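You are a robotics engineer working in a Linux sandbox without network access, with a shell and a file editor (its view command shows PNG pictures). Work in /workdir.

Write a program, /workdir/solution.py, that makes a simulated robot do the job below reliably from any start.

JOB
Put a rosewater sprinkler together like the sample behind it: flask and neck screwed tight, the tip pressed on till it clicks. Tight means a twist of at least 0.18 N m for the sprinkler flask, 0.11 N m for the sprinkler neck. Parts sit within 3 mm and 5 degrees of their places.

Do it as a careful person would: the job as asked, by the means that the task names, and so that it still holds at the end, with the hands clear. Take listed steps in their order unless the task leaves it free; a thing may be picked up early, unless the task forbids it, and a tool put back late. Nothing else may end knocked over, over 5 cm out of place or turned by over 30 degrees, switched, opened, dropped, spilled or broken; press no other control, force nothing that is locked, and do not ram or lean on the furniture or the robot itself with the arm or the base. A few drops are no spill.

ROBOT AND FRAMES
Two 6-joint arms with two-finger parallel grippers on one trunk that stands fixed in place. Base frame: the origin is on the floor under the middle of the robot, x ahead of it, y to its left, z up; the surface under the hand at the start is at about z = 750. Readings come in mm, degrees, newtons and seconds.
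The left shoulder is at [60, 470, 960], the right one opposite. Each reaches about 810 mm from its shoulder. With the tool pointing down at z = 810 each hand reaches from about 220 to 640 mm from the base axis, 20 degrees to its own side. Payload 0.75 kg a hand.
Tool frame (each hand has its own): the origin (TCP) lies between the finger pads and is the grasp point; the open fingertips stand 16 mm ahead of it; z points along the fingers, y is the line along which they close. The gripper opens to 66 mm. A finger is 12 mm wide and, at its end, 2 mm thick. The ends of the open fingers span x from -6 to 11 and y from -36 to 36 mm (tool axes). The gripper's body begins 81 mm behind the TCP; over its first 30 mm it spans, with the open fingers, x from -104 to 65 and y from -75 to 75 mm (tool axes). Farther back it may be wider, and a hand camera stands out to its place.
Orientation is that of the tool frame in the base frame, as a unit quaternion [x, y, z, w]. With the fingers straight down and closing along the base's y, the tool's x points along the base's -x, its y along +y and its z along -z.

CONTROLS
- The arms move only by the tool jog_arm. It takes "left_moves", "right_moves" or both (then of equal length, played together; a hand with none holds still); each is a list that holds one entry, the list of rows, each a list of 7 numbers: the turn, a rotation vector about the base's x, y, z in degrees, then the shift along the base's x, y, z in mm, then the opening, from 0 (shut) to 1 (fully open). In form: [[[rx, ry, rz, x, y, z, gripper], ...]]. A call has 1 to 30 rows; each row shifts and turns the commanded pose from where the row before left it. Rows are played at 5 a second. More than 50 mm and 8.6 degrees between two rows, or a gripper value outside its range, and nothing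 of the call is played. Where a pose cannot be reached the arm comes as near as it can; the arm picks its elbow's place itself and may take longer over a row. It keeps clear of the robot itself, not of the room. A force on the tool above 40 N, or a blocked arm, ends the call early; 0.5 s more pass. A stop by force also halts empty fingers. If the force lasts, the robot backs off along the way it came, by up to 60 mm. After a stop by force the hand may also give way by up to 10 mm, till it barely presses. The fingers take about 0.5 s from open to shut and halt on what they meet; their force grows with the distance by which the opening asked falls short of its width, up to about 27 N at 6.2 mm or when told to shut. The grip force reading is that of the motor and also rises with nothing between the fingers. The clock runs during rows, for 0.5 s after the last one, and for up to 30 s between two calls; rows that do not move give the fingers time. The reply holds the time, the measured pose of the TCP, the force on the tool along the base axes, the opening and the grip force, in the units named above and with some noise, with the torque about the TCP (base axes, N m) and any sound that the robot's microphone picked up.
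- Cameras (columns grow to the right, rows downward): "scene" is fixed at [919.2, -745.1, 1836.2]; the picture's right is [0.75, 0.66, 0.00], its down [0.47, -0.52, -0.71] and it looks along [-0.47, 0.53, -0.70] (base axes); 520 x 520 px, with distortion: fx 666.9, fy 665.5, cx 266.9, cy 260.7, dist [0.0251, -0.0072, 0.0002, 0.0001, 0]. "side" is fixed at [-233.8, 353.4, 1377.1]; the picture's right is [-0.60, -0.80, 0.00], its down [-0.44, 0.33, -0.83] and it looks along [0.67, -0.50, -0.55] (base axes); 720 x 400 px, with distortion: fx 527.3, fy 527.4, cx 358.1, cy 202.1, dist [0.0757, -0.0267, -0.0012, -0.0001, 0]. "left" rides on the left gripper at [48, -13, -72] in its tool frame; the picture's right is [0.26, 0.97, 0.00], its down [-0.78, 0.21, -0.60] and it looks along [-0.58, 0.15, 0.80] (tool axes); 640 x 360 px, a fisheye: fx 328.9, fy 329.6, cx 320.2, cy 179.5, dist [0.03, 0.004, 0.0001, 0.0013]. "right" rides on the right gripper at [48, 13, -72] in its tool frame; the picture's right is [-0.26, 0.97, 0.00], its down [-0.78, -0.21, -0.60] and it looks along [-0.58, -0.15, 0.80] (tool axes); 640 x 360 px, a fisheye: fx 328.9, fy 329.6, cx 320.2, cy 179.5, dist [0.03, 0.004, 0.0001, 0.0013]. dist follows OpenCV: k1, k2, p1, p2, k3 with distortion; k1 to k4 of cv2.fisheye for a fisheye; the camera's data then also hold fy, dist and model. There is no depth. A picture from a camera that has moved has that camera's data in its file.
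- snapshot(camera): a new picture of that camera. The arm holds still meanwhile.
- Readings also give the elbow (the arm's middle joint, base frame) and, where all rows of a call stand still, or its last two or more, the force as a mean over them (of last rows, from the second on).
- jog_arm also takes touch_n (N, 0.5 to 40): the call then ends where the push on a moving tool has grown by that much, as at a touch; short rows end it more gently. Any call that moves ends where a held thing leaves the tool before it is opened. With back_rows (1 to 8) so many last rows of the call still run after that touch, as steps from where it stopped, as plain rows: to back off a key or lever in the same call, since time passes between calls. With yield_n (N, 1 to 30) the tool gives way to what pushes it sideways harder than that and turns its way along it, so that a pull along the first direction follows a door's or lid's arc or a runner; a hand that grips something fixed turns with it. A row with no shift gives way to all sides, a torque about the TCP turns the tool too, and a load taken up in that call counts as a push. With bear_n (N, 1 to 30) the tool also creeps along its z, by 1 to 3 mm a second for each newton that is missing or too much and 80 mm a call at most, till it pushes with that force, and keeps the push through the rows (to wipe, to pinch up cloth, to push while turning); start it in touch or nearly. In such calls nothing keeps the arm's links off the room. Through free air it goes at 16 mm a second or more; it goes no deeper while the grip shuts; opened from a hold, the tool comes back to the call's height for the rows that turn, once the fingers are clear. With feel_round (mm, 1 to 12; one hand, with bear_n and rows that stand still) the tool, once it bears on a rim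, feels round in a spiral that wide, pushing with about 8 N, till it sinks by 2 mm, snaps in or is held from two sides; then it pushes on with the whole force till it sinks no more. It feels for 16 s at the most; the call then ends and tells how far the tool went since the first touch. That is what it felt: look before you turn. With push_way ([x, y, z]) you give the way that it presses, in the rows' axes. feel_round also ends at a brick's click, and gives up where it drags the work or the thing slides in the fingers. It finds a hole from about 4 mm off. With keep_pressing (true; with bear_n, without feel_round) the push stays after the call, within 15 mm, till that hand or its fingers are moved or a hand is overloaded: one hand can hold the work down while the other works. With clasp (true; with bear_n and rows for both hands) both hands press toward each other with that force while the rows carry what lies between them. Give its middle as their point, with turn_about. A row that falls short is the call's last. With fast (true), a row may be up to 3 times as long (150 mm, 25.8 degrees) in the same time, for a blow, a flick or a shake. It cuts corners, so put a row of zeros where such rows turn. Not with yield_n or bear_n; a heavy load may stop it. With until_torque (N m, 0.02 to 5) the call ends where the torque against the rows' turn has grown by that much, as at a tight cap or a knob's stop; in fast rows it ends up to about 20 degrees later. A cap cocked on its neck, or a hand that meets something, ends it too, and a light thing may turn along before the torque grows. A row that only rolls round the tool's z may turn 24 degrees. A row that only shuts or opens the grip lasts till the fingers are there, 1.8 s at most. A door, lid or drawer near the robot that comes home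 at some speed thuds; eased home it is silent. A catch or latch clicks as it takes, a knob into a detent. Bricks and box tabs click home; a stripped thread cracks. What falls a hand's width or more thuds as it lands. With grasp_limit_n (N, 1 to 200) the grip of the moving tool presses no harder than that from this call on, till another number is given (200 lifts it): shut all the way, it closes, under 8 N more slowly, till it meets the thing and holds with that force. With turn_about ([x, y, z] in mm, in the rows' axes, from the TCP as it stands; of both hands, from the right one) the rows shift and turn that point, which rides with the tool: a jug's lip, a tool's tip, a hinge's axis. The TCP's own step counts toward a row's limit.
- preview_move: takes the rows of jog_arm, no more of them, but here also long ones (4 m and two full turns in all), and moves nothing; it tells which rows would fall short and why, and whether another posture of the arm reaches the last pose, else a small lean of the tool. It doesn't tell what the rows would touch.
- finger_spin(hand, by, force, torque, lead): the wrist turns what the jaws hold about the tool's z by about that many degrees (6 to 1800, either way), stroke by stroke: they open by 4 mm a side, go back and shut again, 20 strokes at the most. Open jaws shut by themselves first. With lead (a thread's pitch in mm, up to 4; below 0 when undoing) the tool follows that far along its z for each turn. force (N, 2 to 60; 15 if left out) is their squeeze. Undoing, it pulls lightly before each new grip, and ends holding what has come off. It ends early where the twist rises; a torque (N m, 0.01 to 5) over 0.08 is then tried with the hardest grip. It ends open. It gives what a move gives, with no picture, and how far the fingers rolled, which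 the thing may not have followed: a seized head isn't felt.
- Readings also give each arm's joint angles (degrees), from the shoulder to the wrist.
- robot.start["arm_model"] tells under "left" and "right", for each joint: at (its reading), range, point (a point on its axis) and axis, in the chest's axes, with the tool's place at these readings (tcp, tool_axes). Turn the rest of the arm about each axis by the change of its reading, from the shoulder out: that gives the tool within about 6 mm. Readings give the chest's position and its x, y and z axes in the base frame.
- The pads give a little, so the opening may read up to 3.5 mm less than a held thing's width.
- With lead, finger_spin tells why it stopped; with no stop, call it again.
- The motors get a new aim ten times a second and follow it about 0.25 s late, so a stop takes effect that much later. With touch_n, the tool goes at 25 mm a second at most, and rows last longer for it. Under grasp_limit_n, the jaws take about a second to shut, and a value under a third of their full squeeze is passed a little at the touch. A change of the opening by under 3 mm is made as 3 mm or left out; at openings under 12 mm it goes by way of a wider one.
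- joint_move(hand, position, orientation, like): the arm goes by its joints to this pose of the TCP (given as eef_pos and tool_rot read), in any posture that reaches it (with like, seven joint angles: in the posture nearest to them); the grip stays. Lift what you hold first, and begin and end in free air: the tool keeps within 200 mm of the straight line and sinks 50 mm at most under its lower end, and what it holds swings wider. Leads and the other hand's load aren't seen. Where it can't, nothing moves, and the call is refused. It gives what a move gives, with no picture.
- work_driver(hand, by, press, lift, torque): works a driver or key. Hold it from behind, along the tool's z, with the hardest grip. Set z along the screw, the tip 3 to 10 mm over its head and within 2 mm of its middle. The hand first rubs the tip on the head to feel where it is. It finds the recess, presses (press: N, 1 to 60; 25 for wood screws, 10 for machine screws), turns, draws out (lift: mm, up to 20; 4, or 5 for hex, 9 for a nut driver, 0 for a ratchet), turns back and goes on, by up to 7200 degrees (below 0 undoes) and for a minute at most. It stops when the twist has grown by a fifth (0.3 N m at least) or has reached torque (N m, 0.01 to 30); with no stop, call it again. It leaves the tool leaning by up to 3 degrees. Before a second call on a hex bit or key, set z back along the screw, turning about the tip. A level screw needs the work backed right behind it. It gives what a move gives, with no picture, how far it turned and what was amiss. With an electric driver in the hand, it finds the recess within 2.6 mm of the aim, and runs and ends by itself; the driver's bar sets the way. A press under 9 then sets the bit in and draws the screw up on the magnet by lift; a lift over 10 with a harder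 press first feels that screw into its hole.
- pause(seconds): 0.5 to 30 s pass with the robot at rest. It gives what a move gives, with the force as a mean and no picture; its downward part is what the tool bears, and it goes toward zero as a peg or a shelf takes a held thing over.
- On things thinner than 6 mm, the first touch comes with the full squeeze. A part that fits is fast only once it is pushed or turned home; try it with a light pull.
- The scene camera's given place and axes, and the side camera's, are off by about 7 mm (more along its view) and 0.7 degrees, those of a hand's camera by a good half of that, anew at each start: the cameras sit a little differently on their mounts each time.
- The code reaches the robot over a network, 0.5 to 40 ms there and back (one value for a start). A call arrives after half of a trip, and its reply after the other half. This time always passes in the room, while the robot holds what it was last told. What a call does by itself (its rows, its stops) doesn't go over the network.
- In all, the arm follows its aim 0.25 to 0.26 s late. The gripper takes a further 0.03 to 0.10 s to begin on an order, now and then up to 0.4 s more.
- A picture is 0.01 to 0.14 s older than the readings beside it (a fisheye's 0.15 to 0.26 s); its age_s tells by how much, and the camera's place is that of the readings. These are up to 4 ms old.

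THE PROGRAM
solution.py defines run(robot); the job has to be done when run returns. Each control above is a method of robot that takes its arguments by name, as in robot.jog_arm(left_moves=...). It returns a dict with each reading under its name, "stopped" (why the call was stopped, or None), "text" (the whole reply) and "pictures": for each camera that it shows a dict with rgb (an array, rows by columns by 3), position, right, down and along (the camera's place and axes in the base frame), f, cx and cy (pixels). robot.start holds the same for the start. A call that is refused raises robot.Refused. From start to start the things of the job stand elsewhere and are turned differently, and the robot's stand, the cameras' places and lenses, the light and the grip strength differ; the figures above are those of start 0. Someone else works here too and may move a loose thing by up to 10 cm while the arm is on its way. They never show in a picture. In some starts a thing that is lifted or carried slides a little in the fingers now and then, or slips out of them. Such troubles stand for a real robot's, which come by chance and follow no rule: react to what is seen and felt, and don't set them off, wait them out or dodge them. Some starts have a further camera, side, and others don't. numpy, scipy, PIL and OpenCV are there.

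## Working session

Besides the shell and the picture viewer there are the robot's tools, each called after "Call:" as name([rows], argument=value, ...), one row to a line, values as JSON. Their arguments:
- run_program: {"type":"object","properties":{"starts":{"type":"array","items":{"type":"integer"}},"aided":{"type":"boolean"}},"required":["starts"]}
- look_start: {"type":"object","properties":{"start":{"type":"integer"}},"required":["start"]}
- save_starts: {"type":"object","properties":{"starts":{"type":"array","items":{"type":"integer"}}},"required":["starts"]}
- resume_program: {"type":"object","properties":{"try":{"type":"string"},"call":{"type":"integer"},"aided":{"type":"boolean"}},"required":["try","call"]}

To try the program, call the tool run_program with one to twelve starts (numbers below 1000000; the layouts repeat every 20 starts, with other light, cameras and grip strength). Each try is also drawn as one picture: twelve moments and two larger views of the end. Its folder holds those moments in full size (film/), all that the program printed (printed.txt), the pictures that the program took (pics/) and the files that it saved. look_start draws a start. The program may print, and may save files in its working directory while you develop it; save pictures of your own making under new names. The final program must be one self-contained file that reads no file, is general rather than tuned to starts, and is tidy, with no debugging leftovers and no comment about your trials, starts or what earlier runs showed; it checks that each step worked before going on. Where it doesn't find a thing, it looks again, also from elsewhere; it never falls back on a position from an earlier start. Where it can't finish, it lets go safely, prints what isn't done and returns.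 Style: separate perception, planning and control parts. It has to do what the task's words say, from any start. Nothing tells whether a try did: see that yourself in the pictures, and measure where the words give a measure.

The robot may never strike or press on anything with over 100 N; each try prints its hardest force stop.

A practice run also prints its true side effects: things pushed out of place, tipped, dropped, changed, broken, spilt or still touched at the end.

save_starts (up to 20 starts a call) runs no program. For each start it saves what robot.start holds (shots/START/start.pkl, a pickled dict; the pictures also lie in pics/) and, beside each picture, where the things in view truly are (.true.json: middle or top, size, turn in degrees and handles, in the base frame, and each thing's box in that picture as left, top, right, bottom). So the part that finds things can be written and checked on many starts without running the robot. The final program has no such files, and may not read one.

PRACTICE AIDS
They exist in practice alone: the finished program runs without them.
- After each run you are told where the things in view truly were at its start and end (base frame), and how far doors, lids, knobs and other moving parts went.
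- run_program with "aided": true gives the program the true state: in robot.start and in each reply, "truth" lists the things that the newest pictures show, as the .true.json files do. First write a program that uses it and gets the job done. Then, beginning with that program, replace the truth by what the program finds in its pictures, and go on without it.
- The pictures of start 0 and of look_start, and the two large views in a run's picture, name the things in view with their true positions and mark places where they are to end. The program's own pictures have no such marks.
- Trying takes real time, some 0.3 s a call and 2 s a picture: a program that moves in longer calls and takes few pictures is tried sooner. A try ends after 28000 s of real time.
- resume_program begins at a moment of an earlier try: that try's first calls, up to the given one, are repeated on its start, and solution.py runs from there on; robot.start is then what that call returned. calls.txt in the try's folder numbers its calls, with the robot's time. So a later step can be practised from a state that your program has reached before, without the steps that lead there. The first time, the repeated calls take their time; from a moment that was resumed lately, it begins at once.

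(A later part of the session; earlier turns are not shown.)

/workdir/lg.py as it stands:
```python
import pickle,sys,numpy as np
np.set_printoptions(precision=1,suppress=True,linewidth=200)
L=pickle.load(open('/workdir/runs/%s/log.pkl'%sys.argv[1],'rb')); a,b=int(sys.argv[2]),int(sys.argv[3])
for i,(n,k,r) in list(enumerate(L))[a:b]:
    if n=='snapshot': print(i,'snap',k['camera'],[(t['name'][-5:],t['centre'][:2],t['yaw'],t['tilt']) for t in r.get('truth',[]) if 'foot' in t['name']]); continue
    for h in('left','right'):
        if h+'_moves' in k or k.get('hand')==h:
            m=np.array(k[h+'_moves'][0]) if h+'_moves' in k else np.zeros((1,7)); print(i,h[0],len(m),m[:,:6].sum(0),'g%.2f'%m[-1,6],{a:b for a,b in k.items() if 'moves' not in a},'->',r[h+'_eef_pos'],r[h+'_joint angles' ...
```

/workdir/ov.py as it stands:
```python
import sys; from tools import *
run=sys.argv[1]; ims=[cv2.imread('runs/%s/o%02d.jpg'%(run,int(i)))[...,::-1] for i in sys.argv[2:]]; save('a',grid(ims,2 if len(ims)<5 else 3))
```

```bash
cd /workdir && cut -c1-200 runs/026_start7/printed.txt | head -150
```

```text
site [298.14  69.87 750.  ] [407.55  49.44 749.98]
  look 9 #27 l long:0.51 neck:0.42 bead:0.71 foot:0.34 fing:0.62
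  look 10 #29 l long:0.49 neck:0.41 bead:0.66 foot:0.35 fing:0.61
  look 11 #31 l long:0.48 neck:0.42 bead:0.67 foot:0.35 fing:0.59
  look 12 #36 l long:0.49 foot:0.36 hold [-0.87  0.17 47.68] [-0.1  -0.44]
  look 13 #39 l long:0.52 foot:0.35 hold [-1.21  0.22 47.77] [ 0.24 -0.46]
  look 14 #41 l smal:0.57 coll:0.09 long:0.54 tip:0.42 foot:0.41 hold [-1.24  0.25 47.61] [ 0.55 -0.42]
  look 15 #48 l smal:0.57 long:0.52 neck:0.45 bead:0.53 tip:0.35 foot:0.36 fing:0.64
  look 16 #51 l long:0.61 neck:0.46 bead:0.67 fing:0.68
  look 17 #53 l long:0.57 neck:0.42 bead:0.64 tip:0.42 fing:0.63
  look 18 #55 l long:0.57 neck:0.43 bead:0.58 tip:0.37 fing:0.64
  look 19 #59 l long:0.56 neck:0.42 bead:0.66 tip:0.31 hold [ 2.21  0.04 15.66] [-19.26  -0.27]
  look 20 #62 l long:0.57 neck:0.40 bead:0.63 tip:0.42 hold [ 2.38  0.04 15.53] [-18.65  -0.04]
TOOK bead left
  look 21 #67 l long:0.48 bead:0.62 foot:0.35 hold [ 2.68 -0.16 15.27] [-16.77  -1.49]
  look 22 #68 r smal:0.35 coll:0.34 long:0.38 neck:0.43 bead:0.39 tip:0.19 foot:0.29 fing:0.56
     bead #68 rel [ -0.17  -0.54 101.52] tilt 3.4 z 867.0 roll 3.2 lag -0.3 F [1.5, -4.9, -2.6] Tz -0.01 gap 29.4 T y98 t1 z851
  look 23 #70 l smal:0.59 long:0.49 bead:0.61 tip:0.41 foot:0.38 hold [ 2.32 -0.08 15.63] [-15.94  -1.65]
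  look 24 #71 r smal:0.34 coll:0.38 long:0.39 neck:0.43 bead:0.40 tip:0.16 foot:0.34 fing:0.56
     bead #71 rel [-1.71  4.48 77.74] tilt 0.3 z 843.5 roll 0.4 lag -0.1 F [-2.7, 5.0, 0.0] Tz -0.04 gap 29.4 T y98 t4 z826
  look 25 #73 l smal:0.55 long:0.51 bead:0.51 tip:0.39 foot:0.40 hold [ 2.21 -0.06 15.73] [-15.67  -1.75]
  look 26 #74 r smal:0.34 coll:0.34 long:0.39 neck:0.41 bead:0.39 tip:0.17 foot:0.30 fing:0.54
     bead #74 rel [-1.72  2.32 72.36] tilt 0.1 z 838.1 roll -0.1 lag 0.1 F [-3.8, 5.3, 0.4] Tz -0.05 gap 29.4 T y98 t4 z820
     bead #80 rel [ 1.12 -2.24 65.69] tilt 0.5 z 831.4 roll -0.2 lag 0.1 F [-2.0, 1.3, 5.3] Tz -0.02 gap 29.4 T y97 t10 z812
     bead #81 rel [ 0.78 -1.92 63.61] tilt 0.4 z 829.3 roll -0.3 lag 0.2 F [0.2, -0.8, 1.9] Tz -0.03 gap 29.4 T y97 t12 z809
     bead #82 rel [ 0.03 -0.69 42.53] tilt 0.1 z 808.3 roll -0.6 lag -0.1 F [-2.9, 3.9, 5.7] Tz 0.01 gap 29.4 T y97 t1 z792
  look 27 #83 l smal:0.54 coll:0.10 long:0.42 bead:0.52 tip:0.38 foot:0.42 hold [ 2.13  0.06 15.35] [-15.01  -1.22]
  look 28 #84 r smal:0.35 coll:0.39 long:0.39 neck:0.44 bead:0.35 tip:0.18 foot:0.29 fing:0.54
     bead #84 rel [ 0.38 -0.47 42.55] tilt 0.8 z 808.0 roll -0.6 lag -0.1 F [-2.9, 3.9, 5.7] Tz 0.01 gap 29.4 T y97 t1 z792
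  look 29 #89 l smal:0.52 long:0.49 neck:0.39 bead:0.59 tip:0.34 foot:0.40 fing:0.65
  look 30 #90 r smal:0.32 coll:0.28 long:0.38 neck:0.42 bead:0.36 tip:0.17 foot:0.26 fing:0.54
     bead #90 rel [ 0.11 -0.14 42.54] tilt 0.0 z 835.6 roll 0.2 lag -0.0 F [-0.2, 0.4, -5.0] Tz 0.05 gap 54.5 T y97 t0 z792
  look 31 #95 l smal:0.55 coll:0.14 flas:0.37 long:0.47 foot:0.24 fing:0.64
  look 32 #97 l smal:0.55 coll:0.20 flas:0.42 long:0.50 foot:0.35 fing:0.63
  look 33 #99 l smal:0.55 coll:0.22 flas:0.40 long:0.50 foot:0.34 fing:0.62
  look 34 #103 l smal:0.57 coll:0.30 flas:0.40 fing:0.62 hold [-1.19 -0.23 44.03] [0.83 0.18]
  look 35 #106 l smal:0.57 coll:0.44 flas:0.34 long:0.45 fing:0.63 hold [-1.42 -0.1  44.13] [0.99 0.09]
TOOK flask left
  look 36 #111 l smal:0.36 flas:0.27 long:0.49 neck:0.45 tip:0.44 foot:0.40 fing:0.66 hold [-1.55 -0.13 44.15] [1.09 0.11]
  look 37 #112 r smal:0.26 coll:0.06 flas:0.33 long:0.37 neck:0.41 bead:0.40 tip:0.15 foot:0.30 fing:0.57
     flask #112 rel [-0.77  2.57 91.18] tilt 0.8 z 885.3 roll 2.7 lag -0.0 F [-1.2, 4.4, -2.7] Tz -0.01 gap 56.8 T y95 t2 z840
  look 38 #114 l smal:0.29 flas:0.29 long:0.50 neck:0.48 bead:0.58 tip:0.47 foot:0.43 fing:0.68 hold [-1.49 -0.14 44.1 ] [1.08 0.11]
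  look 39 #115 r smal:0.29 coll:0.27 flas:0.31 long:0.37 neck:0.41 bead:0.38 tip:0.13 foot:0.29 fing:0.57
     flask #115 rel [ 1.11 -0.55 81.84] tilt 0.0 z 876.0 roll 2.9 lag 0.2 F [1.1, -0.8, 0.2] Tz 0.0 gap 56.8 T y95 t1 z831
  look 40 #117 l smal:0.31 flas:0.26 long:0.49 neck:0.46 tip:0.46 foot:0.37 fing:0.65 hold [-1.48 -0.15 44.1 ] [1.08 0.12]
  look 41 #118 r smal:0.35 coll:0.40 flas:0.36 long:0.38 neck:0.43 bead:0.33 tip:0.15 foot:0.28 fing:0.58
     flask #118 rel [ 0.95 -0.34 75.26] tilt 0.0 z 869.4 roll 2.9 lag 0.2 F [0.5, -0.4, 0.7] Tz -0.02 gap 56.8 T y95 t1 z824
     flask #121 rel [ 0.72 -0.63 63.9 ] tilt 0.1 z 858.0 roll 3.3 lag -0.1 F [0.8, -0.4, 0.2] Tz -0.01 gap 56.8 T y96 t1 z813
     flask #122 rel [ 0.48 -0.86 60.21] tilt 0.0 z 854.3 roll 3.4 lag -0.4 F [0.3, 0.8, 4.5] Tz 0.02 gap 56.8 T y96 t0 z810
  look 42 #123 l smal:0.32 flas:0.23 long:0.53 neck:0.47 tip:0.37 foot:0.44 fing:0.66 hold [-1.76 -0.14 44.08] [1.55 0.12]
  look 43 #124 r smal:0.33 coll:0.38 flas:0.34 long:0.39 neck:0.42 bead:0.43 tip:0.18 foot:0.29 fing:0.58
     flask #124 rel [ 0.44 -0.51 60.22] tilt 0.3 z 854.3 roll 3.4 lag -0.3 F [0.3, 0.8, 4.5] Tz 0.02 gap 56.8 T y96 t0 z810
     flask #127 rel [ 0.   0.  59.9] tilt 0.0 z 853.7 roll 3.6 lag 0.0 F [-1.0, 0.7, 12.1] Tz 0.04 gap 56.8 T y96 t0 z810
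     flask #128 rel [ 0.   0.  59.9] tilt 0.0 z 853.0 roll -129.2 lag -0.7 F [4.2, -6.9, 11.3] Tz 0.01 gap 56.8 132.81468256066444 T y-38 t0 z809
  look 44 #135 l smal:0.54 coll:0.12 flas:0.29 foot:0.41 fing:0.46
  look 45 #137 l smal:0.53 coll:0.12 flas:0.27 foot:0.45 fing:0.50
     flask #143 rel [-0.03  0.09 60.02] tilt 0.5 z 854.8 roll 163.0 lag -0.0 F [-2.4, 2.9, 10.0] Tz 0.06 gap 56.8 T y-38 t0 z809
     flask #144 rel [-0.03  0.09 60.02] tilt 0.5 z 852.3 roll -129.2 lag -0.8 F [1.7, -3.4, 11.0] Tz -0.03 gap 56.8 425.0388143748851 T y29 t0 z808
  look 46 #151 l smal:0.55 coll:0.09 flas:0.27 foot:0.44 fing:0.47
  look 47 #153 l smal:0.53 coll:0.11 flas:0.26 foot:0.45 fing:0.50
     flask #160 rel [-0.04  0.16 59.34] tilt 0.6 z 852.6 roll 162.9 lag 0.1 F [2.3, -2.9, 15.3] Tz 0.03 gap 56.8 T y29 t0 z808
     flask #161 rel [-0.04  0.16 59.34] tilt 0.6 z 850.6 roll -128.9 lag -1.0 F [-0.2, -0.4, 11.0] Tz 0.0 gap 56.8 716.8678540738093 T y96 t0 z807
  look 48 #168 l smal:0.54 coll:0.10 flas:0.29 foot:0.46 fing:0.48
  look 49 #170 l smal:0.54 coll:0.11 flas:0.28 foot:0.49 fing:0.52
     flask #174 rel [-0.08  0.21 58.42] tilt 0.6 z 853.1 roll 163.0 lag 0.2 F [3.1, -3.9, 14.7] Tz -0.01 gap 56.8 T y96 t0 z807
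     flask #175 rel [-0.08  0.21 58.42] tilt 0.6 z 850.7 roll -128.8 lag -0.9 F [2.7, -2.6, 8.6] Tz 0.0 gap 56.4 1008.6437836581181 T y164 t0 z806
  look 50 #182 l smal:0.53 coll:0.11 flas:0.26 foot:0.42 fing:0.45
  look 51 #184 l smal:0.53 coll:0.11 flas:0.27 foot:0.46 fing:0.51
     flask #187 rel [-0.09  0.24 57.53] tilt 0.6 z 850.7 roll 163.2 lag 0.2 F [2.8, -3.4, 15.7] Tz -0.01 gap 56.8 T y164 t0 z806
   !#188 stopped in row 6 (left hand): the torque grew by the amount asked; the commanded pose is now the measured one
     flask #190 rel [-0.09  0.24 57.53] tilt 0.6 z 850.1 roll 78.8 lag -1.8 F [2.1, -1.8, 1.0] Tz 0.12 gap 56.8 T y80 t0 z806
     flask #191 rel [-0.09  0.24 57.53] tilt 0.6 z 850.0 roll 75.9 lag -1.9 F [3.1, -4.5, 3.5] Tz 0.17 gap 56.8 T y77 t0 z806
     flask #192 rel [-0.09  0.24 57.53] tilt 0.6 z 850.0 roll 73.3 lag -2.3 F [1.9, -1.1, 6.1] Tz 0.23 gap 56.8 T y74 t0 z806
     flask #193 rel [-0.09  0.24 57.53] tilt 0.6 z 850.0 roll 70.2 lag -2.2 F [0.8, -1.1, 5.0] Tz 0.22 gap 56.8 T y71 t0 z806
     flask #194 rel [-0.09  0.24 57.53] tilt 0.6 z 850.1 roll 66.8 lag -1.8 F [0.1, 0.6, 2.6] Tz 0.17 gap 56.8 T y68 t0 z806
     flask #195 rel [-0.09  0.24 57.53] tilt 0.6 z 850.1 roll 63.9 lag -1.9 F [-0.1, 0.4, 1.1] Tz 0.12 gap 56.8 T y65 t0 z806
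     flask #196 rel [-0.09  0.24 57.53] tilt 0.6 z 849.9 roll 61.0 lag -2.0 F [1.0, 0.8, 3.6] Tz 0.16 gap 56.8 T y62 t0 z806
     flask #197 rel [-0.09  0.24 57.53] tilt 0.6 z 850.0 roll 58.2 lag -2.2 F [0.3, 1.0, 2.5] Tz 0.19 gap 56.8 T y60 t0 z806
     flask #198 rel [-0.09  0.24 57.53] tilt 0.6 z 850.0 roll 55.0 lag -2.0 F [0.4, 0.9, 2.1] Tz 0.13 gap 56.8 T y56 t0 z806
     flask #199 rel [-0.09  0.24 57.53] tilt 0.6 z 849.9 roll 52.0 lag -2.0 F [0.1, 0.5, 1.5] Tz 0.15 gap 56.8 T y53 t0 z806
     flask #199 rel [-0.09  0.24 57.53] tilt 0.6 z 849.9 roll 52.0 lag -2.0 F [0.1, 0.5, 1.5] Tz 0.15 gap 56.8 1119.8065242069918 T y53 t0 z806
  look 52 #204 l smal:0.45 coll:0.12 flas:0.30 long:0.36 neck:0.46 tip:0.45 foot:0.49 fing:0.68
     flask #204 rel [-0.08  0.22 56.29] tilt 0.6 z 934.4 roll 54.3 lag -0.7 F [-0.4, -1.0, -4.7] Tz 0.02 gap 66.0 T y54 t0 z806
  look 53 #207 l smal:0.58 coll:0.09 flas:0.37 bead:0.47 foot:0.33 fing:0.67
  look 54 #209 l smal:0.55 coll:0.06 bead:0.26 foot:0.35 fing:0.65
  look 55 #211 l smal:0.53 coll:0.06 foot:0.37 fing:0.62
  look 56 #214 l smal:0.58 coll:0.07 foot:0.40 fing:0.56 hold [ 0.04 -0.22 16.31] [0.14 0.03]
  look 57 #217 l smal:0.54 coll:0.16 flas:0.30 bead:0.33 foot:0.33 fing:0.63 hold [ 0.04 -0.28 16.33] [0.05 0.44]
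TOOK collar left
  look 58 #221 l smal:0.45 coll:0.24 flas:0.27 long:0.55 foot:0.44 fing:0.62 hold [-0.03 -0.4  16.24] [-0.07  0.6 ]
  look 59 #222 r smal:0.39 coll:0.30 flas:0.31 long:0.39 neck:0.40 bead:0.39 tip:0.26 foot:0.27 fing:0.58
     collar #222 rel [  2.32   0.15 117.94] tilt 1.1 z 939.9 roll 3.7 lag -0.4 F [-2.6, 3.8, -0.8] Tz 0.01 gap 38.3 T y45 t2 z922
  look 60 #224 l smal:0.44 coll:0.22 flas:0.30 long:0.55 foot:0.45 fing:0.61 hold [ 0.09 -0.44 16.07] [-0.23  0.72]
  look 61 #225 r smal:0.37 coll:0.24 flas:0.29 long:0.39 neck:0.36 bead:0.37 tip:0.24 foot:0.24 fing:0.57
     collar #225 rel [  1.92  -1.38 109.17] tilt 0.9 z 931.2 roll 3.5 lag -0.4 F [6.2, -9.4, -0.4] Tz 0.01 gap 38.3 T y45 t2 z913
  look 62 #227 l smal:0.45 coll:0.20 flas:0.29 long:0.55 tip:0.38 foot:0.40 fing:0.63 hold [ 0.09 -0.42 16.1 ] [-0.29  0.63]
  look 63 #228 r smal:0.40 coll:0.38 flas:0.31 long:0.39 neck:0.38 bead:0.47 tip:0.26 foot:0.26 fing:0.57
     collar #228 rel [-0.9   0.32 97.49] tilt 0.2 z 919.5 roll 3.2 lag -0.2 F [-1.6, 3.0, -0.4] Tz -0.03 gap 38.3 T y45 t2 z902
     collar #234 rel [ 0.01 -0.42 88.96] tilt 0.5 z 911.0 roll 3.3 lag 0.0 F [0.4, 0.0, 2.9] Tz -0.03 gap 38.3 T y45 t2 z894
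     collar #235 rel [-0.04  0.05 72.9 ] tilt 0.6 z 895.0 roll 3.3 lag 0.1 F [-0.2, -1.2, 5.9] Tz -0.01 gap 38.3 T y45 t2 z878
  look 64 #236 l smal:0.46 coll:0.18 flas:0.27 long:0.55 tip:0.37 foot:0.40 fing:0.63 hold [ 0.08 -0.31 16.06] [-0.22  0.63]
  look 65 #237 r smal:0.35 coll:0.37 flas:0.35 long:0.38 neck:0.36 bead:0.41 tip:0.24 foot:0.24 fing:0.55
     collar #237 rel [-0.46  0.53 72.91] tilt 0.5 z 894.8 roll 3.3 lag 0.1 F [-0.2, -1.2, 5.9] Tz -0.01 gap 38.3 T y45 t2 z878
  look 66 #242 l smal:0.30 coll:0.27 flas:0.29 long:0.52 neck:0.44 tip:0.35 foot:0.38 fing:0.62
  look 67 #243 r smal:0.37 coll:0.40 flas:0.33 long:0.40 neck:0.38 bead:0.41 tip:0.24 foot:0.23 fing:0.57
     collar #243 rel [-0.06  0.23 72.71] tilt 0.0 z 923.1 roll 3.3 lag -0.2 F [0.0, -0.4, -4.6] Tz 0.03 gap 64.4 T y45 t0 z878
  look 68 #247 r long:0.51 neck:0.31 fing:0.59
  look 69 #249 r long:0.49 neck:0.38 fing:0.59
  look 70 #251 r long:0.47 neck:0.37 fing:0.56
  look 71 #254 r long:0.48 neck:0.36 hold [11.85 -0.01 40.03] [-19.78  -0.1 ]
  look 72 #257 r long:0.50 neck:0.37 hold [11.63  0.06 40.22] [-19.82  -0.19]
TOOK neck right
  look 73 #262 r smal:0.41 coll:0.21 flas:0.25 neck:0.40 hold [11.68 -0.1  40.37] [-19.64  -0.07]
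  look 74 #263 l smal:0.50 coll:0.61 flas:0.32 long:0.37 neck:0.45 bead:0.49 foot:0.31 fing:0.57
     neck #263 rel [  0.93  -1.67 116.94] tilt 1.4 z 964.8 roll -3.0 lag -0.4 F [-3.2, -6.5, -1.8] Tz 0.03 gap 14.5 T y173 t1 z922
  look 75 #265 r smal:0.36 coll:0.19 flas:0.29 neck:0.41 hold [11.7  -0.1  40.34] [-19.87  -0.1 ]
  look 76 #266 l smal:0.50 coll:0.62 flas:0.35 long:0.34 neck:0.46 bead:0.44 foot:0.28 fing:0.57
     neck #266 rel [ -0.67   1.12 104.37] tilt 0.3 z 952.2 roll -3.4 lag -0.3 F [5.4, 13.7, 0.0] Tz 0.0 gap 14.5 T y173 t1 z910
  look 77 #268 r smal:0.39 coll:0.18 flas:0.31 neck:0.42 hold [11.7  -0.1  40.29] [-19.85  -0.09]
  look 78 #269 l smal:0.50 coll:0.62 flas:0.33 long:0.35 neck:0.47 bead:0.57 foot:0.32 fing:0.57
     neck #269 rel [  1.18   1.18 100.76] tilt 0.6 z 948.5 roll -3.3 lag -0.2 F [2.3, 3.0, 0.2] Tz 0.0 gap 14.5 T y173 t1 z906
     neck #274 rel [ 1.51  1.1  92.33] tilt 0.7 z 940.1 roll -3.3 lag -0.3 F [2.3, 2.8, 6.5] Tz 0.01 gap 14.5 T y173 t1 z897
     neck #275 rel [ 1.49  1.2  92.23] tilt 0.7 z 940.0 roll -3.2 lag -0.5 F [0.9, 1.7, 6.8] Tz -0.01 gap 14.5 T y173 t2 z897
     neck #276 rel [ 1.73  1.48 92.21] tilt 0.8 z 940.0 roll -3.2 lag -0.5 F [2.5, 4.0, 8.4] Tz 0.0 gap 14.5 T y173 t2 z897
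  look 79 #277 r smal:0.32 coll:0.17 flas:0.38 neck:0.34 hold [12.54  0.   40.37] [-20.64  -0.16]
  look 80 #278 l smal:0.50 coll:0.59 flas:0.35 long:0.40 neck:0.47 bead:0.47 foot:0.33 fing:0.58
     neck #278 rel [ 1.37  1.18 92.01] tilt 2.3 z 940.0 roll -3.2 lag -0.5 F [2.5, 4.0, 8.4] Tz 0.0 gap 14.5 T y173 t2 z897
  look 81 #280 r smal:0.39 coll:0.17 flas:0.26 neck:0.40 hold [12.86 -0.   40.19] [-22.39  -0.35]
  look 82 #281 l smal:0.49 coll:0.61 flas:0.33 long:0.38 neck:0.50 bead:0.44 foot:0.31 fing:0.57
     neck #281 rel [  0.58  -0.29 105.52] tilt 2.8 z 953.5 roll -3.2 lag -0.2 F [0.5, 2.3, -4.5] Tz 0.01 gap 14.5 T y173 t2 z910
  look 83 #283 r smal:0.37 coll:0.20 flas:0.32 neck:0.41 hold [12.89  0.01 40.09] [-22.6   -0.39]
  look 84 #284 l smal:0.49 coll:0.60 flas:0.34 long:0.40 neck:0.47 bead:0.43 foot:0.31 fing:0.57
     neck #284 rel [ -1.02  -0.27 105.3 ] tilt 0.8 z 953.2 roll -2.9 lag -0.5 F [5.5, 12.4, -0.2] Tz -0.01 gap 14.5 T y173 t0 z911
  look 85 #286 r smal:0.37 coll:0.21 flas:0.35 neck:0.40 hold [12.92  0.02 40.04] [-22.61  -0.39]
  look 86 #287 l smal:0.50 coll:0.60 flas:0.36 long:0.38 neck:0.51 bead:0.44 foot:0.31 fing:0.57
     neck #287 rel [ -0.14   0.15 100.22] tilt 0.5 z 948.1 roll -3.1 lag -0.5 F [-1.5, -1.5, 1.0] Tz 0.01 gap 14.5 T y173 t0 z905
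     neck #293 rel [ 0.38  0.86 91.7 ] tilt 0.6 z 939.5 roll -3.3 lag -0.0 F [-0.1, 0.8, 4.8] Tz 0.03 gap 14.5 T y173 t0 z897
     neck #294 rel [-0.35  0.36 87.89] tilt 0.5 z 935.7 roll -3.2 lag -0.2 F [-0.5, -1.2, 2.1] Tz -0.04 gap 14.5 T y173 t0 z893
     neck #295 rel [-0.27  0.53 87.78] tilt 0.4 z 935.6 roll -3.1 lag -0.3 F [-2.7, -3.6, 4.2] Tz -0.01 gap 14.5 T y172 t0 z893
     neck #296 rel [-0.37  0.36 87.78] tilt 0.4 z 935.6 roll -3.1 lag -0.4 F [-2.7, -5.7, 5.8] Tz 0.0 gap 14.5 T y172 t0 z893
  look 87 #297 r smal:0.32 coll:0.21 flas:0.38 neck:0.40 hold [13.16 -0.1  40.15] [-22.87  -0.12]
  look 88 #298 l smal:0.50 coll:0.62 flas:0.35 long:0.39 neck:0.48 bead:0.50 foot:0.31 fing:0.56
     neck #298 rel [-0.28  0.66 87.9 ] tilt 0.7 z 935.8 roll -3.1 lag -0.4 F [-2.7, -5.7, 5.8] Tz 0.0 gap 14.5 T y172 t0 z893
  look 89 #303 r smal:0.45 neck:0.41 fing:0.55
  look 90 #304 l smal:0.50 coll:0.63 flas:0.35 long:0.39 neck:0.46 bead:0.56 foot:0.34 fing:0.59
     neck #304 rel [-0.16  0.09 87.85] tilt 0.6 z 1016.3 roll -3.3 lag -0.4 F [-4.1, -8.7, -3.1] Tz -0.01 gap 39.6 T y172 t0 z893
  look 91 #310 l coll:0.38 flas:0.35 long:0.54 neck:0.40 tip:0.42 fing:0.60
  look 92 #314 l smal:0.56 coll:0.27 flas:0.33 neck:0.40 foot:0.41 fing:0.44
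  look 93 #316 l smal:0.52 coll:0.23 flas:0.32 neck:0.41 foot:0.43 fing:0.43
     neck #323 rel [-0.03  0.08 87.52] tilt 0.5 z 937.9 roll 162.9 lag -1.6 F [-2.1, 4.6, 10.6] Tz 0.02 gap 13.9 T y173 t0 z893
```

```bash
cd /workdir && cut -c1-200 runs/026_start7/printed.txt | sed -n 151,275p; python jc.py 026_start4 24 43;  python lg.py 026_start4 36 43
```

```text
     neck #324 rel [-0.03  0.08 87.52] tilt 0.5 z 936.5 roll -129.5 lag -2.1 F [0.6, -1.3, 7.6] Tz 0.02 gap 13.9 292.3732849357268 T y-118 t0 z892
  look 94 #331 l smal:0.55 coll:0.30 flas:0.33 neck:0.40 foot:0.43 fing:0.42
  look 95 #333 l smal:0.55 coll:0.30 flas:0.32 neck:0.40 foot:0.45 fing:0.43
     neck #338 rel [ 0.01  0.08 87.28] tilt 0.5 z 936.8 roll 162.6 lag -1.6 F [3.6, -4.0, 15.5] Tz 0.0 gap 13.9 T y-117 t0 z892
     neck #339 rel [ 0.01  0.08 87.28] tilt 0.5 z 935.4 roll -129.8 lag -1.8 F [1.5, -4.3, 9.5] Tz -0.01 gap 13.9 584.7361852720097 T y-48 t0 z891
  look 96 #346 l smal:0.56 coll:0.31 flas:0.33 neck:0.39 foot:0.40 fing:0.42
  look 97 #348 l smal:0.55 coll:0.29 flas:0.32 neck:0.41 foot:0.43 fing:0.45
     neck #355 rel [ 0.03  0.08 86.22] tilt 0.5 z 935.5 roll 162.6 lag -1.6 F [-1.2, 2.8, 10.3] Tz 0.02 gap 13.9 T y-48 t0 z891
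     neck #356 rel [ 0.03  0.08 86.22] tilt 0.5 z 934.2 roll -129.5 lag -2.0 F [-1.2, 1.0, 9.2] Tz 0.03 gap 13.9 876.8492795166374 T y21 t0 z890
  look 98 #363 l smal:0.57 coll:0.29 flas:0.33 neck:0.40 foot:0.47 fing:0.43
  look 99 #365 l smal:0.55 coll:0.26 flas:0.31 neck:0.39 foot:0.38 fing:0.44
     neck #372 rel [ 0.04  0.08 85.09] tilt 0.5 z 932.7 roll 162.5 lag -1.4 F [-0.8, 2.3, 11.5] Tz 0.01 gap 14.5 T y21 t0 z890
   !#373 stopped in row 15 (left hand): the torque grew by the amount asked; the commanded pose is now the measured one
     neck #375 rel [ 0.04  0.08 85.09] tilt 0.5 z 929.9 roll -82.3 lag -1.4 F [0.5, -1.8, 13.0] Tz 0.0 gap 14.5 T y161 t0 z889
     neck #376 rel [ 0.04  0.08 85.09] tilt 0.5 z 929.9 roll -85.9 lag -0.8 F [3.3, -6.5, 14.3] Tz 0.0 gap 14.5 T y158 t0 z889
     neck #377 rel [ 0.04  0.08 85.09] tilt 0.5 z 929.9 roll -88.4 lag -1.3 F [3.7, -5.0, 13.3] Tz 0.08 gap 14.5 T y155 t0 z889
     neck #378 rel [ 0.04  0.08 85.09] tilt 0.5 z 929.9 roll -91.7 lag -1.0 F [0.1, 0.1, 8.8] Tz 0.08 gap 14.5 T y152 t0 z889
     neck #379 rel [ 0.04  0.08 85.09] tilt 0.5 z 929.8 roll -94.4 lag -1.3 F [3.1, -4.3, 13.3] Tz 0.11 gap 14.5 T y149 t0 z889
     neck #380 rel [ 0.04  0.08 85.09] tilt 0.5 z 929.8 roll -97.3 lag -1.4 F [-0.5, 1.0, 9.8] Tz 0.14 gap 14.5 T y147 t0 z889
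     neck #381 rel [ 0.04  0.08 85.09] tilt 0.5 z 929.8 roll -100.1 lag -1.6 F [2.1, -4.1, 12.2] Tz 0.15 gap 14.5 T y146 t0 z889
     neck #382 rel [ 0.04  0.08 85.09] tilt 0.5 z 929.7 roll -102.9 lag -1.8 F [-1.3, -0.1, 8.3] Tz 0.13 gap 14.5 T y144 t0 z889
     neck #383 rel [ 0.04  0.08 85.09] tilt 0.5 z 929.6 roll -105.8 lag -1.9 F [-1.1, -0.2, 9.5] Tz 0.24 gap 14.5 T y143 t0 z889
     neck #384 rel [ 0.04  0.08 85.09] tilt 0.5 z 929.3 roll -109.3 lag -1.4 F [-0.5, 0.4, 8.4] Tz 0.18 gap 14.5 T y142 t0 z889
     neck #384 rel [ 0.04  0.08 85.09] tilt 0.5 z 929.3 roll -109.3 lag -1.4 F [-0.5, 0.4, 8.4] Tz 0.18 gap 14.5 1148.6611184956403 T y142 t0 z889
  look 100 #389 l coll:0.49 flas:0.40 long:0.59 neck:0.45 tip:0.51 fing:0.12
     neck #389 rel [ 0.03  0.1  84.57] tilt 0.5 z 1015.5 roll -110.5 lag -0.4 F [0.1, -0.5, -4.4] Tz 0.03 gap 39.6 T y142 t0 z889
  look 101 #393 l long:0.57 tip:0.47 fing:0.62
  look 102 #395 l long:0.57 tip:0.40 fing:0.61
  look 103 #397 l long:0.55 tip:0.36 fing:0.60
  look 104 #400 l long:0.58 tip:0.22 hold [ 3.81 -0.1  25.74] [-11.81   0.26]
  look 105 #403 l long:0.59 tip:0.28 hold [ 3.64 -0.04 25.73] [-11.36   0.21]
TOOK tip left
  look 106 #407 l coll:0.33 long:0.57 neck:0.38 tip:0.30 hold [ 3.54 -0.04 25.89] [-11.05  -0.17]
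  look 107 #408 r smal:0.38 coll:0.35 flas:0.39 long:0.38 neck:0.28 bead:0.49 tip:0.25 foot:0.19 fing:0.44
     tip #408 rel [  0.75  -1.87 135.94] tilt 1.0 z 1052.0 roll 2.4 lag -1.6 F [3.7, -4.4, 0.5] Tz 0.02 gap 26.1 T y95 t0 z1025
  look 108 #410 l coll:0.34 long:0.57 neck:0.38 tip:0.25 hold [ 3.51 -0.   25.95] [-10.91  -0.28]
  look 109 #411 r smal:0.37 coll:0.35 flas:0.41 long:0.40 neck:0.29 bead:0.57 tip:0.26 foot:0.30 fing:0.42
     tip #411 rel [  0.52  -0.16 112.46] tilt 0.2 z 1028.6 roll 2.6 lag -1.6 F [0.5, -1.4, 2.6] Tz -0.04 gap 26.1 T y96 t1 z1001
  look 110 #413 l coll:0.36 long:0.57 neck:0.43 tip:0.28 hold [ 3.46  0.02 26.02] [-10.83  -0.35]
  look 111 #414 r smal:0.36 coll:0.35 flas:0.39 long:0.38 neck:0.29 bead:0.56 tip:0.24 foot:0.19 fing:0.42
     tip #414 rel [  0.35   0.19 104.6 ] tilt 0.2 z 1020.7 roll 2.7 lag -1.5 F [1.2, -1.1, 2.2] Tz -0.01 gap 26.1 T y96 t1 z994
     tip #416 rel [-0.01 -0.46 96.91] tilt 0.1 z 1013.0 roll 3.0 lag -1.8 F [4.1, -5.1, 4.2] Tz -0.02 gap 26.1 T y96 t1 z986
     tip #417 rel [ 0.   -0.49 96.81] tilt 0.1 z 1012.9 roll 3.0 lag -2.0 F [3.3, -5.7, 4.0] Tz 0.0 gap 26.1 T y96 t1 z986
     tip #418 rel [-0.18 -0.31 95.18] tilt 0.1 z 1011.3 roll 3.0 lag -2.0 F [1.9, -4.0, 9.8] Tz 0.0 gap 26.1 T y96 t1 z985
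     tip #419 rel [-0.3  -0.18 95.09] tilt 0.0 z 1011.2 roll 3.0 lag -1.9 F [1.4, -2.3, 9.5] Tz 0.07 gap 26.1 T y96 t1 z984
  look 112 #420 l coll:0.35 flas:0.39 long:0.60 neck:0.44 tip:0.26 hold [ 3.26  0.01 26.17] [-10.53  -0.25]
  look 113 #421 r smal:0.38 coll:0.32 flas:0.41 long:0.40 neck:0.29 bead:0.54 tip:0.35 foot:0.29 fing:0.42
     tip #421 rel [-0.08  0.16 95.36] tilt 0.4 z 1011.4 roll 3.0 lag -1.9 F [1.4, -2.3, 9.5] Tz 0.07 gap 26.1 T y96 t1 z984
  look 114 #422 l coll:0.33 flas:0.38 long:0.60 neck:0.45 tip:0.24
     tip #423 rel [ 0.08 -0.06 94.8 ] tilt 0.1 z 1011.2 roll 3.0 lag -1.7 F [0.7, -1.4, 7.9] Tz 0.0 gap 26.1 3 [ 0.01 -0.45] T y96 t1 z984
     tip #424 rel [ 0.08 -0.06 94.8 ] tilt 0.1 z 1010.2 roll 3.0 lag -1.7 F [1.1, -1.4, 10.1] Tz 0.02 gap 26.1 6 [ 0.19 -0.33] T y96 t1 z983
     tip #425 rel [ 0.08 -0.06 94.8 ] tilt 0.1 z 1009.6 roll 3.0 lag -1.7 F [2.0, -3.3, 14.3] Tz 0.0 gap 26.1 9 [-0.11  0.14] T y96 t2 z982
   !#426 heard: snap
     tip #426 rel [ 0.08 -0.06 94.8 ] tilt 0.1 z 1005.6 roll 3.0 lag -1.8 F [0.9, -0.1, 14.4] Tz 0.05 gap 26.1 12 [-0.43  0.69] T y96 t2 z979
     tip #427 rel [ 0.08 -0.06 94.8 ] tilt 0.1 z 1003.9 roll 3.0 lag -1.8 F [3.4, -8.5, 24.6] Tz 0.02 gap 26.1 15 [-0.06  0.06] T y95 t0 z979
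     tip #428 rel [ 0.08 -0.06 94.8 ] tilt 0.1 z 1000.8 roll 3.0 lag -1.8 F [1.1, -3.2, 23.0] Tz 0.02 gap 26.1 18 [-0.96  1.07] T y95 t0 z979
     tip #429 rel [ 0.08 -0.06 94.8 ] tilt 0.1 z 990.8 roll 3.2 lag -2.0 F [4.4, -7.9, 26.3] Tz 0.04 gap 22.8 21 [-1.64  2.12] T y91 t0 z979
  look 115 #434 l coll:0.42 flas:0.30 long:0.51 neck:0.42 tip:0.04 fing:0.62
  look 116 #435 r smal:0.37 coll:0.34 flas:0.40 long:0.39 neck:0.34 bead:0.56 tip:0.06 foot:0.30 fing:0.43
     tip #435 rel [ 0.11 -0.08 94.72] tilt 0.1 z 1038.4 roll 3.0 lag -1.7 F [0.6, -0.3, -3.4] Tz 0.01 gap 51.8 T y91 t0 z979
Traceback (most recent call last):
  File "solution.py", line 1382, in run
    A.use(None)
    ~~~~~^^^^^^
  File "solution.py", line 1122, in use
    return self.arms[hand]
           ~~~~~~~~~^^^^^^
KeyError: None
24 r 30 q [ 44.51  30.26  84.02   4.4   50.04 -15.83] dcmd [  3.43  35.14 -53.73   1.14  29.94] dq [  2.77  34.08 -52.68   1.08  29.84] cmd-q [ 0.22 -0.11 -1.37  0.11  0.32] z 873.7 [-5.7, -6.2, 0.5] j3 0.0
25 r 17 q [ 46.2   47.08  57.52   4.9   64.74 -21.58] dcmd [  1.56  16.81 -26.69   0.45  14.85] dq [  1.69  16.82 -26.5    0.5   14.7 ] cmd-q [ 0.08 -0.12 -1.55  0.06  0.48] z 849.2 [-8.0, -8.1, 0.1] j3 0.0
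27 r  5 q [ 46.2   49.78  58.32   4.92  60.14 -22.51] dcmd [ 0.01  2.25  2.15 -0.14 -5.33] dq [-0.01  2.7   0.8   0.01 -4.6 ] cmd-q [ 0.1  -0.57 -0.2  -0.09 -0.25] z 819.9 [-2.1, -3.0, 0.9] j3 0.0
29 r  4 q [ 46.26  50.64  59.52   4.82  57.85 -22.01] dcmd [-0.01  0.81  1.37  0.2  -2.19] dq [ 0.06  0.85  1.2  -0.1  -2.28] cmd-q [ 0.02 -0.62 -0.02  0.2  -0.16] z 805.9 [-0.7, -1.5, 2.3] j3 0.0
31 r  2 q [ 46.27  51.1   59.67   4.76  57.18 -22.01] dcmd [-0.2   0.46  0.32  0.11 -0.82] dq [ 0.01  0.46  0.15 -0.05 -0.67] cmd-q [-0.19 -0.62  0.14  0.37 -0.31] z 800.7 [1.3, 1.2, 3.2] j3 0.0
32 r  1 q [ 46.25  51.07  60.17   5.1   56.89 -22.09] dcmd [-0.05 -1.74  0.13  0.09 -0.05] dq [-0.02 -0.03  0.5   0.34 -0.29] cmd-q [-0.21 -2.32 -0.23  0.12 -0.07] z 798.5 [10.2, 10.3, -4.0] j3 0.0
33 r  1 q [ 46.26  50.93  60.21   5.12  57.34 -22.3 ] dcmd [ 0.07 -0.02 -0.44 -0.18  0.35] dq [ 0.   -0.14  0.04  0.02  0.45] cmd-q [-0.15 -2.21 -0.71 -0.08 -0.17] z 799.4 [-1.4, -0.5, -4.4] j3 0.0
34 r  1 q [ 46.27  51.05  60.06   5.1   56.69 -22.39] dcmd [-0.01  1.72 -0.06 -0.03 -0.41] dq [ 0.01  0.12 -0.14 -0.02 -0.65] cmd-q [-0.17 -0.61 -0.62 -0.1   0.08] z 799.4 [-5.7, -6.0, 1.6] j3 0.0
35 r  1 q [ 46.24  51.2   59.61   5.    57.61 -22.4 ] dcmd [-0.04 -1.61  0.14 -0.02  0.42] dq [-0.03  0.14 -0.46 -0.1   0.92] cmd-q [-0.19 -2.36 -0.03 -0.02 -0.43] z 799.8 [1.7, 1.2, -4.3] j3 0.0
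36 r  4 q [ 46.23  51.18  59.6    4.9   57.62 -22.39] dcmd [ 0.  0. -0. -0.  0.] dq [-0.01 -0.02 -0.01 -0.1   0.01] cmd-q [-0.18 -2.34 -0.02  0.08 -0.43] z 800.0 [0.3, 0.1, -0.4] j3 0.0
38 r  7 q [ 46.26  50.11  59.57   4.59  59.65 -22.23] dcmd [ 0.13 -1.66 -1.33 -0.25  2.76] dq [ 0.03 -1.07 -0.03 -0.31  2.03] cmd-q [-0.08 -2.93 -1.31  0.14  0.3 ] z 809.8 [6.9, 7.1, -10.6] j3 0.0
39 r  7 q [ 46.25  49.94  58.84   4.72  61.94 -22.19] dcmd [-0.05 -1.07 -0.73  0.08  1.79] dq [-0.01 -0.16 -0.73  0.13  2.29] cmd-q [-0.12 -3.83 -1.31  0.1  -0.21] z 814.2 [5.0, 4.9, -13.0] j3 0.0
41 r 28 q [ 46.86  49.91  58.73   4.19  65.91 -20.78] dcmd [ 0.74  3.8   1.22 -0.64  4.17] dq [ 0.61 -0.03 -0.11 -0.53  3.97] cmd-q [ 0.   -0.01  0.01 -0.02 -0.01] z 813.2 [-6.4, -7.4, -3.3] j3 0.0
36 r 4 [0. 0. 0. 0. 0. 0.] g0.00 {} -> [459.2, -32.5, 800.0] -22.4 [0.3, 0.1, -0.4] 23.4 
37 snap right [(' foot', [462.0, -33.0], 68.0, 0)]
38 r 7 [ 0.1 -0.2  0.2 -0.3  1.2 22.7] g0.00 {} -> [456.7, -35.6, 809.8] -22.2 [6.9, 7.1, -10.6] 23.4 
39 r 7 [ 0.1  0.1 -0.1 -0.4 -0.5 14. ] g0.00 {} -> [453.7, -37.8, 814.2] -22.2 [5.0, 4.9, -13.0] 23.4 
40 snap right [(' foot', [456.0, -39.0], 69.0, 2)]
41 r 28 [  -0.5    1.8   -9.3 -131.     0.7  -21. ] g0.00 {} -> [441.0, -44.0, 813.2] -20.8 [-6.4, -7.4, -3.3] 23.4 stopped in row 5 (right hand): the force on the tool passed its limit 
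```

View /workdir/runs/026_start4/film.png

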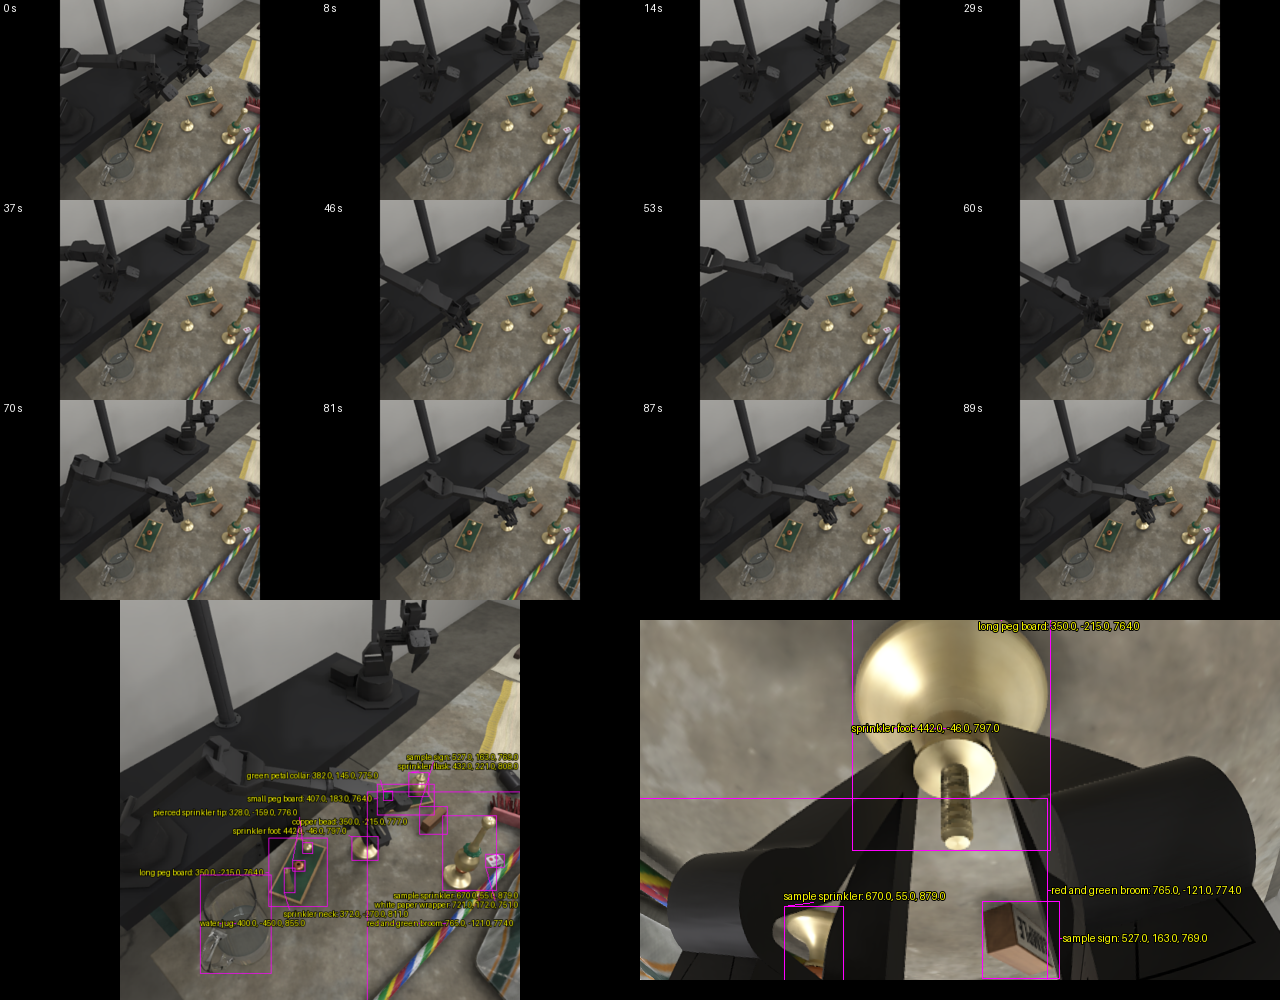

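```bash
cd /workdir && python jc.py 026_start7 33 48; python jc.py 026_start7 100 109;  python jc.py 026_start7 55 66; python ov.py 026_start4 10 11 12 13
```

```text
33 l  1 q [ 50.27  49.48  62.45   0.78  67.28 -37.1 ] dcmd [-0.23 -1.78  0.14  0.15 -0.06] dq [ 0.   -0.02  0.4   0.2  -0.26] cmd-q [-0.15 -2.46  0.17  0.02 -0.18] z 797.8 [5.3, -6.4, -3.6] j3 0.0
34 l  1 q [ 50.27  49.34  62.49   0.77  67.26 -37.19] dcmd [-0.02 -0.08 -0.23 -0.11  0.34] dq [-0.01 -0.14  0.04 -0.01 -0.02] cmd-q [-0.16 -2.4  -0.1  -0.09  0.18] z 798.9 [7.2, -10.0, -3.3] j3 0.0
35 l  4 q [ 50.26  49.3   62.49   0.49  67.42 -37.09] dcmd [-0.  0. -0.  0.  0.] dq [-0.01 -0.04  0.   -0.28  0.16] cmd-q [-0.15 -2.36 -0.11  0.19  0.02] z 799.3 [2.2, -3.4, -0.4] j3 0.0
37 l  7 q [ 50.26  48.49  62.59   0.54  69.88 -37.1 ] dcmd [ 0.05 -1.77 -0.8  -0.21  2.61] dq [ 0.   -0.81  0.1   0.04  2.46] cmd-q [-0.09 -3.32 -1.01 -0.07  0.16] z 806.5 [1.5, -2.2, -10.3] j3 0.0
38 l  8 q [ 50.24  47.21  61.58   0.31  71.99 -36.91] dcmd [-0.13 -1.08 -0.74 -0.02  1.81] dq [-0.02 -1.29 -1.01 -0.23  2.11] cmd-q [-0.21 -3.11 -0.73  0.15 -0.14] z 823.7 [3.9, -5.5, -9.9] j3 0.0
40 l 25 q [58.79 31.84 89.49  1.3  57.86  2.42] dcmd [  8.75 -13.03  28.55   0.91 -14.32] dq [  8.55 -15.37  27.91   0.99 -14.13] cmd-q [-0.01 -0.77 -0.1   0.07 -0.33] z 827.7 [0.2, -1.3, -2.4] j3 0.0
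42 l  5 q [58.82 34.47 90.06  1.3  55.07  2.49] dcmd [ 0.2   2.69  0.39 -0.02 -2.7 ] dq [ 0.03  2.63  0.58 -0.   -2.79] cmd-q [ 0.15 -0.71 -0.29  0.06 -0.24] z 803.8 [0.6, -2.0, -2.2] j3 0.0
43 l  4 q [58.84 35.05 90.07  1.31 54.58  2.78] dcmd [ 0.02  0.8  -0.26 -0.01 -0.92] dq [ 0.02  0.59  0.01  0.01 -0.49] cmd-q [ 0.16 -0.49 -0.55  0.04 -0.67] z 799.0 [-2.7, 5.9, 2.5] j3 0.0
44 l  2 q [58.84 35.05 90.06  1.31 54.58  2.78] dcmd [-0.19 -1.12  0.2  -0.05  0.52] dq [ 0.01 -0.01 -0.01  0.    0.  ] cmd-q [-0.04 -1.61 -0.34 -0.01 -0.15] z 799.1 [3.1, -5.5, -4.6] j3 0.0
45 l  4 q [58.85 35.01 90.11  1.3  54.49  2.78] dcmd [-0.  0. -0.  0.  0.] dq [ 0.   -0.04  0.04 -0.02 -0.1 ] cmd-q [-0.04 -1.57 -0.39  0.   -0.05] z 799.2 [3.0, -4.9, -1.9] j3 0.0
46 l  3 q [58.83 33.38 89.69  1.29 56.21  2.79] dcmd [ 0.   -2.19 -0.5  -0.04  1.68] dq [-0.01 -1.63 -0.42 -0.01  1.72] cmd-q [-0.02 -2.13 -0.46 -0.02 -0.09] z 814.3 [-0.6, 0.8, -4.7] j3 0.0
47 l  5 q [58.84 29.86 88.7   1.28 60.42  2.77] dcmd [-0.01 -3.21 -1.34 -0.03  4.21] dq [ 0.   -3.52 -0.99 -0.    4.21] cmd-q [-0.04 -1.81 -0.82 -0.05 -0.1 ] z 847.4 [1.0, -1.0, -4.5] j3 0.0
100 l  2 q [ 36.83  12.24 128.59   0.8   37.95 -17.6 ] dcmd [-0.    1.15  0.26 -0.09 -1.37] dq [ 0.07  1.11  0.2  -0.01 -1.36] cmd-q [-0.14 -0.15 -0.02  0.22 -0.16] z 808.2 [1.5, -1.1, 2.9] j3 0.0
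101 l  1 q [ 36.76  12.38 128.58   0.73  38.09 -17.17] dcmd [-0.2  -0.32  0.03 -0.02  0.19] dq [-0.07  0.14 -0.01 -0.06  0.14] cmd-q [-0.27 -0.61  0.02  0.26 -0.11] z 807.5 [1.1, -0.4, 0.7] j3 0.0
102 l  4 q [ 36.83  12.37 128.57   0.51  38.13 -16.82] dcmd [ 0. -0.  0. -0. -0.] dq [ 0.07 -0.01 -0.01 -0.22  0.04] cmd-q [-0.34 -0.6   0.03  0.48 -0.15] z 807.6 [-0.4, 0.3, 1.2] j3 0.0
104 l  7 q [ 36.68   8.9  128.19   0.49  42.02 -16.93] dcmd [-0.01 -4.5  -1.19 -0.23  4.26] dq [-0.15 -3.47 -0.38 -0.02  3.89] cmd-q [-0.2  -1.63 -0.78  0.27  0.23] z 827.7 [0.7, -0.4, -6.7] j3 0.0
105 l  5 q [ 36.7    6.83 127.4    0.47  44.9  -16.91] dcmd [ 0.15 -2.1  -0.71  0.03  2.82] dq [ 0.02 -2.06 -0.78 -0.01  2.89] cmd-q [-0.07 -1.66 -0.71  0.31  0.16] z 841.7 [0.2, 0.1, -8.8] j3 0.0
107 l 30 q [58.82 27.1  85.27  0.91 68.46  2.61] dcmd [ 22.28  21.31 -42.46   0.26  23.68] dq [ 22.13  20.26 -42.14   0.43  23.55] cmd-q [ 0.08 -0.62 -1.04  0.13  0.28] z 886.0 [-4.2, 7.3, -3.1] j3 0.0
108 l  1 q [58.82 27.11 85.22  0.91 68.48  2.61] dcmd [ 0.  0. -0. -0.  0.] dq [-0.    0.02 -0.05 -0.    0.03] cmd-q [ 0.08 -0.64 -0.98  0.14  0.26] z 886.1 [-4.1, 7.6, -2.4] j3 0.0
56 l  3 q [63.58 58.27 49.39  0.87 51.5   3.08] dcmd [ 0.01  0.69 -0.32  0.04 -0.7 ] dq [-0.    0.87 -0.4  -0.01 -0.21] cmd-q [ 0.04 -0.54 -0.34 -0.16 -0.41] z 789.4 [-0.9, 2.9, 2.9] j3 0.0
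57 l  1 q [63.59 58.27 49.42  0.8  51.55  3.11] dcmd [ 0.01 -1.04  0.5  -0.02 -0.12] dq [ 0.    0.    0.02 -0.07  0.05] cmd-q [ 0.04 -1.57  0.14 -0.11 -0.58] z 789.2 [0.3, -1.5, -0.8] j3 0.0
58 l  4 q [63.62 58.23 49.59  0.72 51.29  3.18] dcmd [ 0. -0.  0.  0. -0.] dq [ 0.03 -0.04  0.17 -0.08 -0.26] cmd-q [ 0.02 -1.53 -0.03 -0.03 -0.32] z 788.9 [2.3, -2.1, 0.4] j3 0.0
60 l  7 q [63.59 56.88 49.39  0.82 53.73  3.1 ] dcmd [-0.05 -2.51 -0.8  -0.06  2.59] dq [-0.02 -1.35 -0.19  0.1   2.44] cmd-q [-0.01 -2.69 -0.64 -0.19 -0.17] z 802.3 [1.1, -3.0, -5.1] j3 0.0
61 l  7 q [63.61 55.79 48.39  0.69 55.78  3.11] dcmd [ 0.06 -1.1  -0.59 -0.08  1.68] dq [ 0.01 -1.08 -1.01 -0.14  2.06] cmd-q [ 0.04 -2.71 -0.22 -0.14 -0.55] z 818.2 [-0.2, -0.4, -4.2] j3 0.0
63 l 30 q [ 59.13  18.09 106.55   0.58  34.79   3.19] dcmd [ -4.85 -37.03  58.68   0.34 -21.02] dq [ -4.48 -37.7   58.16  -0.1  -20.99] cmd-q [-0.34 -2.03  0.29  0.3  -0.58] z 869.1 [4.5, -7.1, -2.3] j3 0.0
64 l  2 q [ 59.13  18.07 106.69   0.58  34.71   3.19] dcmd [ 0.  0.  0. -0. -0.] dq [ 0.   -0.02  0.14  0.   -0.08] cmd-q [-0.34 -2.01  0.16  0.3  -0.49] z 868.6 [3.8, -7.0, -2.8] j3 0.0
65 r 30 q [ 69.59   1.57 110.16 -26.58  58.25  48.6 ] dcmd [ 27.82  22.76   4.45 -27.13 -34.53] dq [ 27.6   22.26   3.58 -26.86 -34.  ] cmd-q [ 0.1  -0.33  0.01 -0.4  -0.23] z 967.1 [-0.1, 0.8, 2.7] j3 0.0
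```

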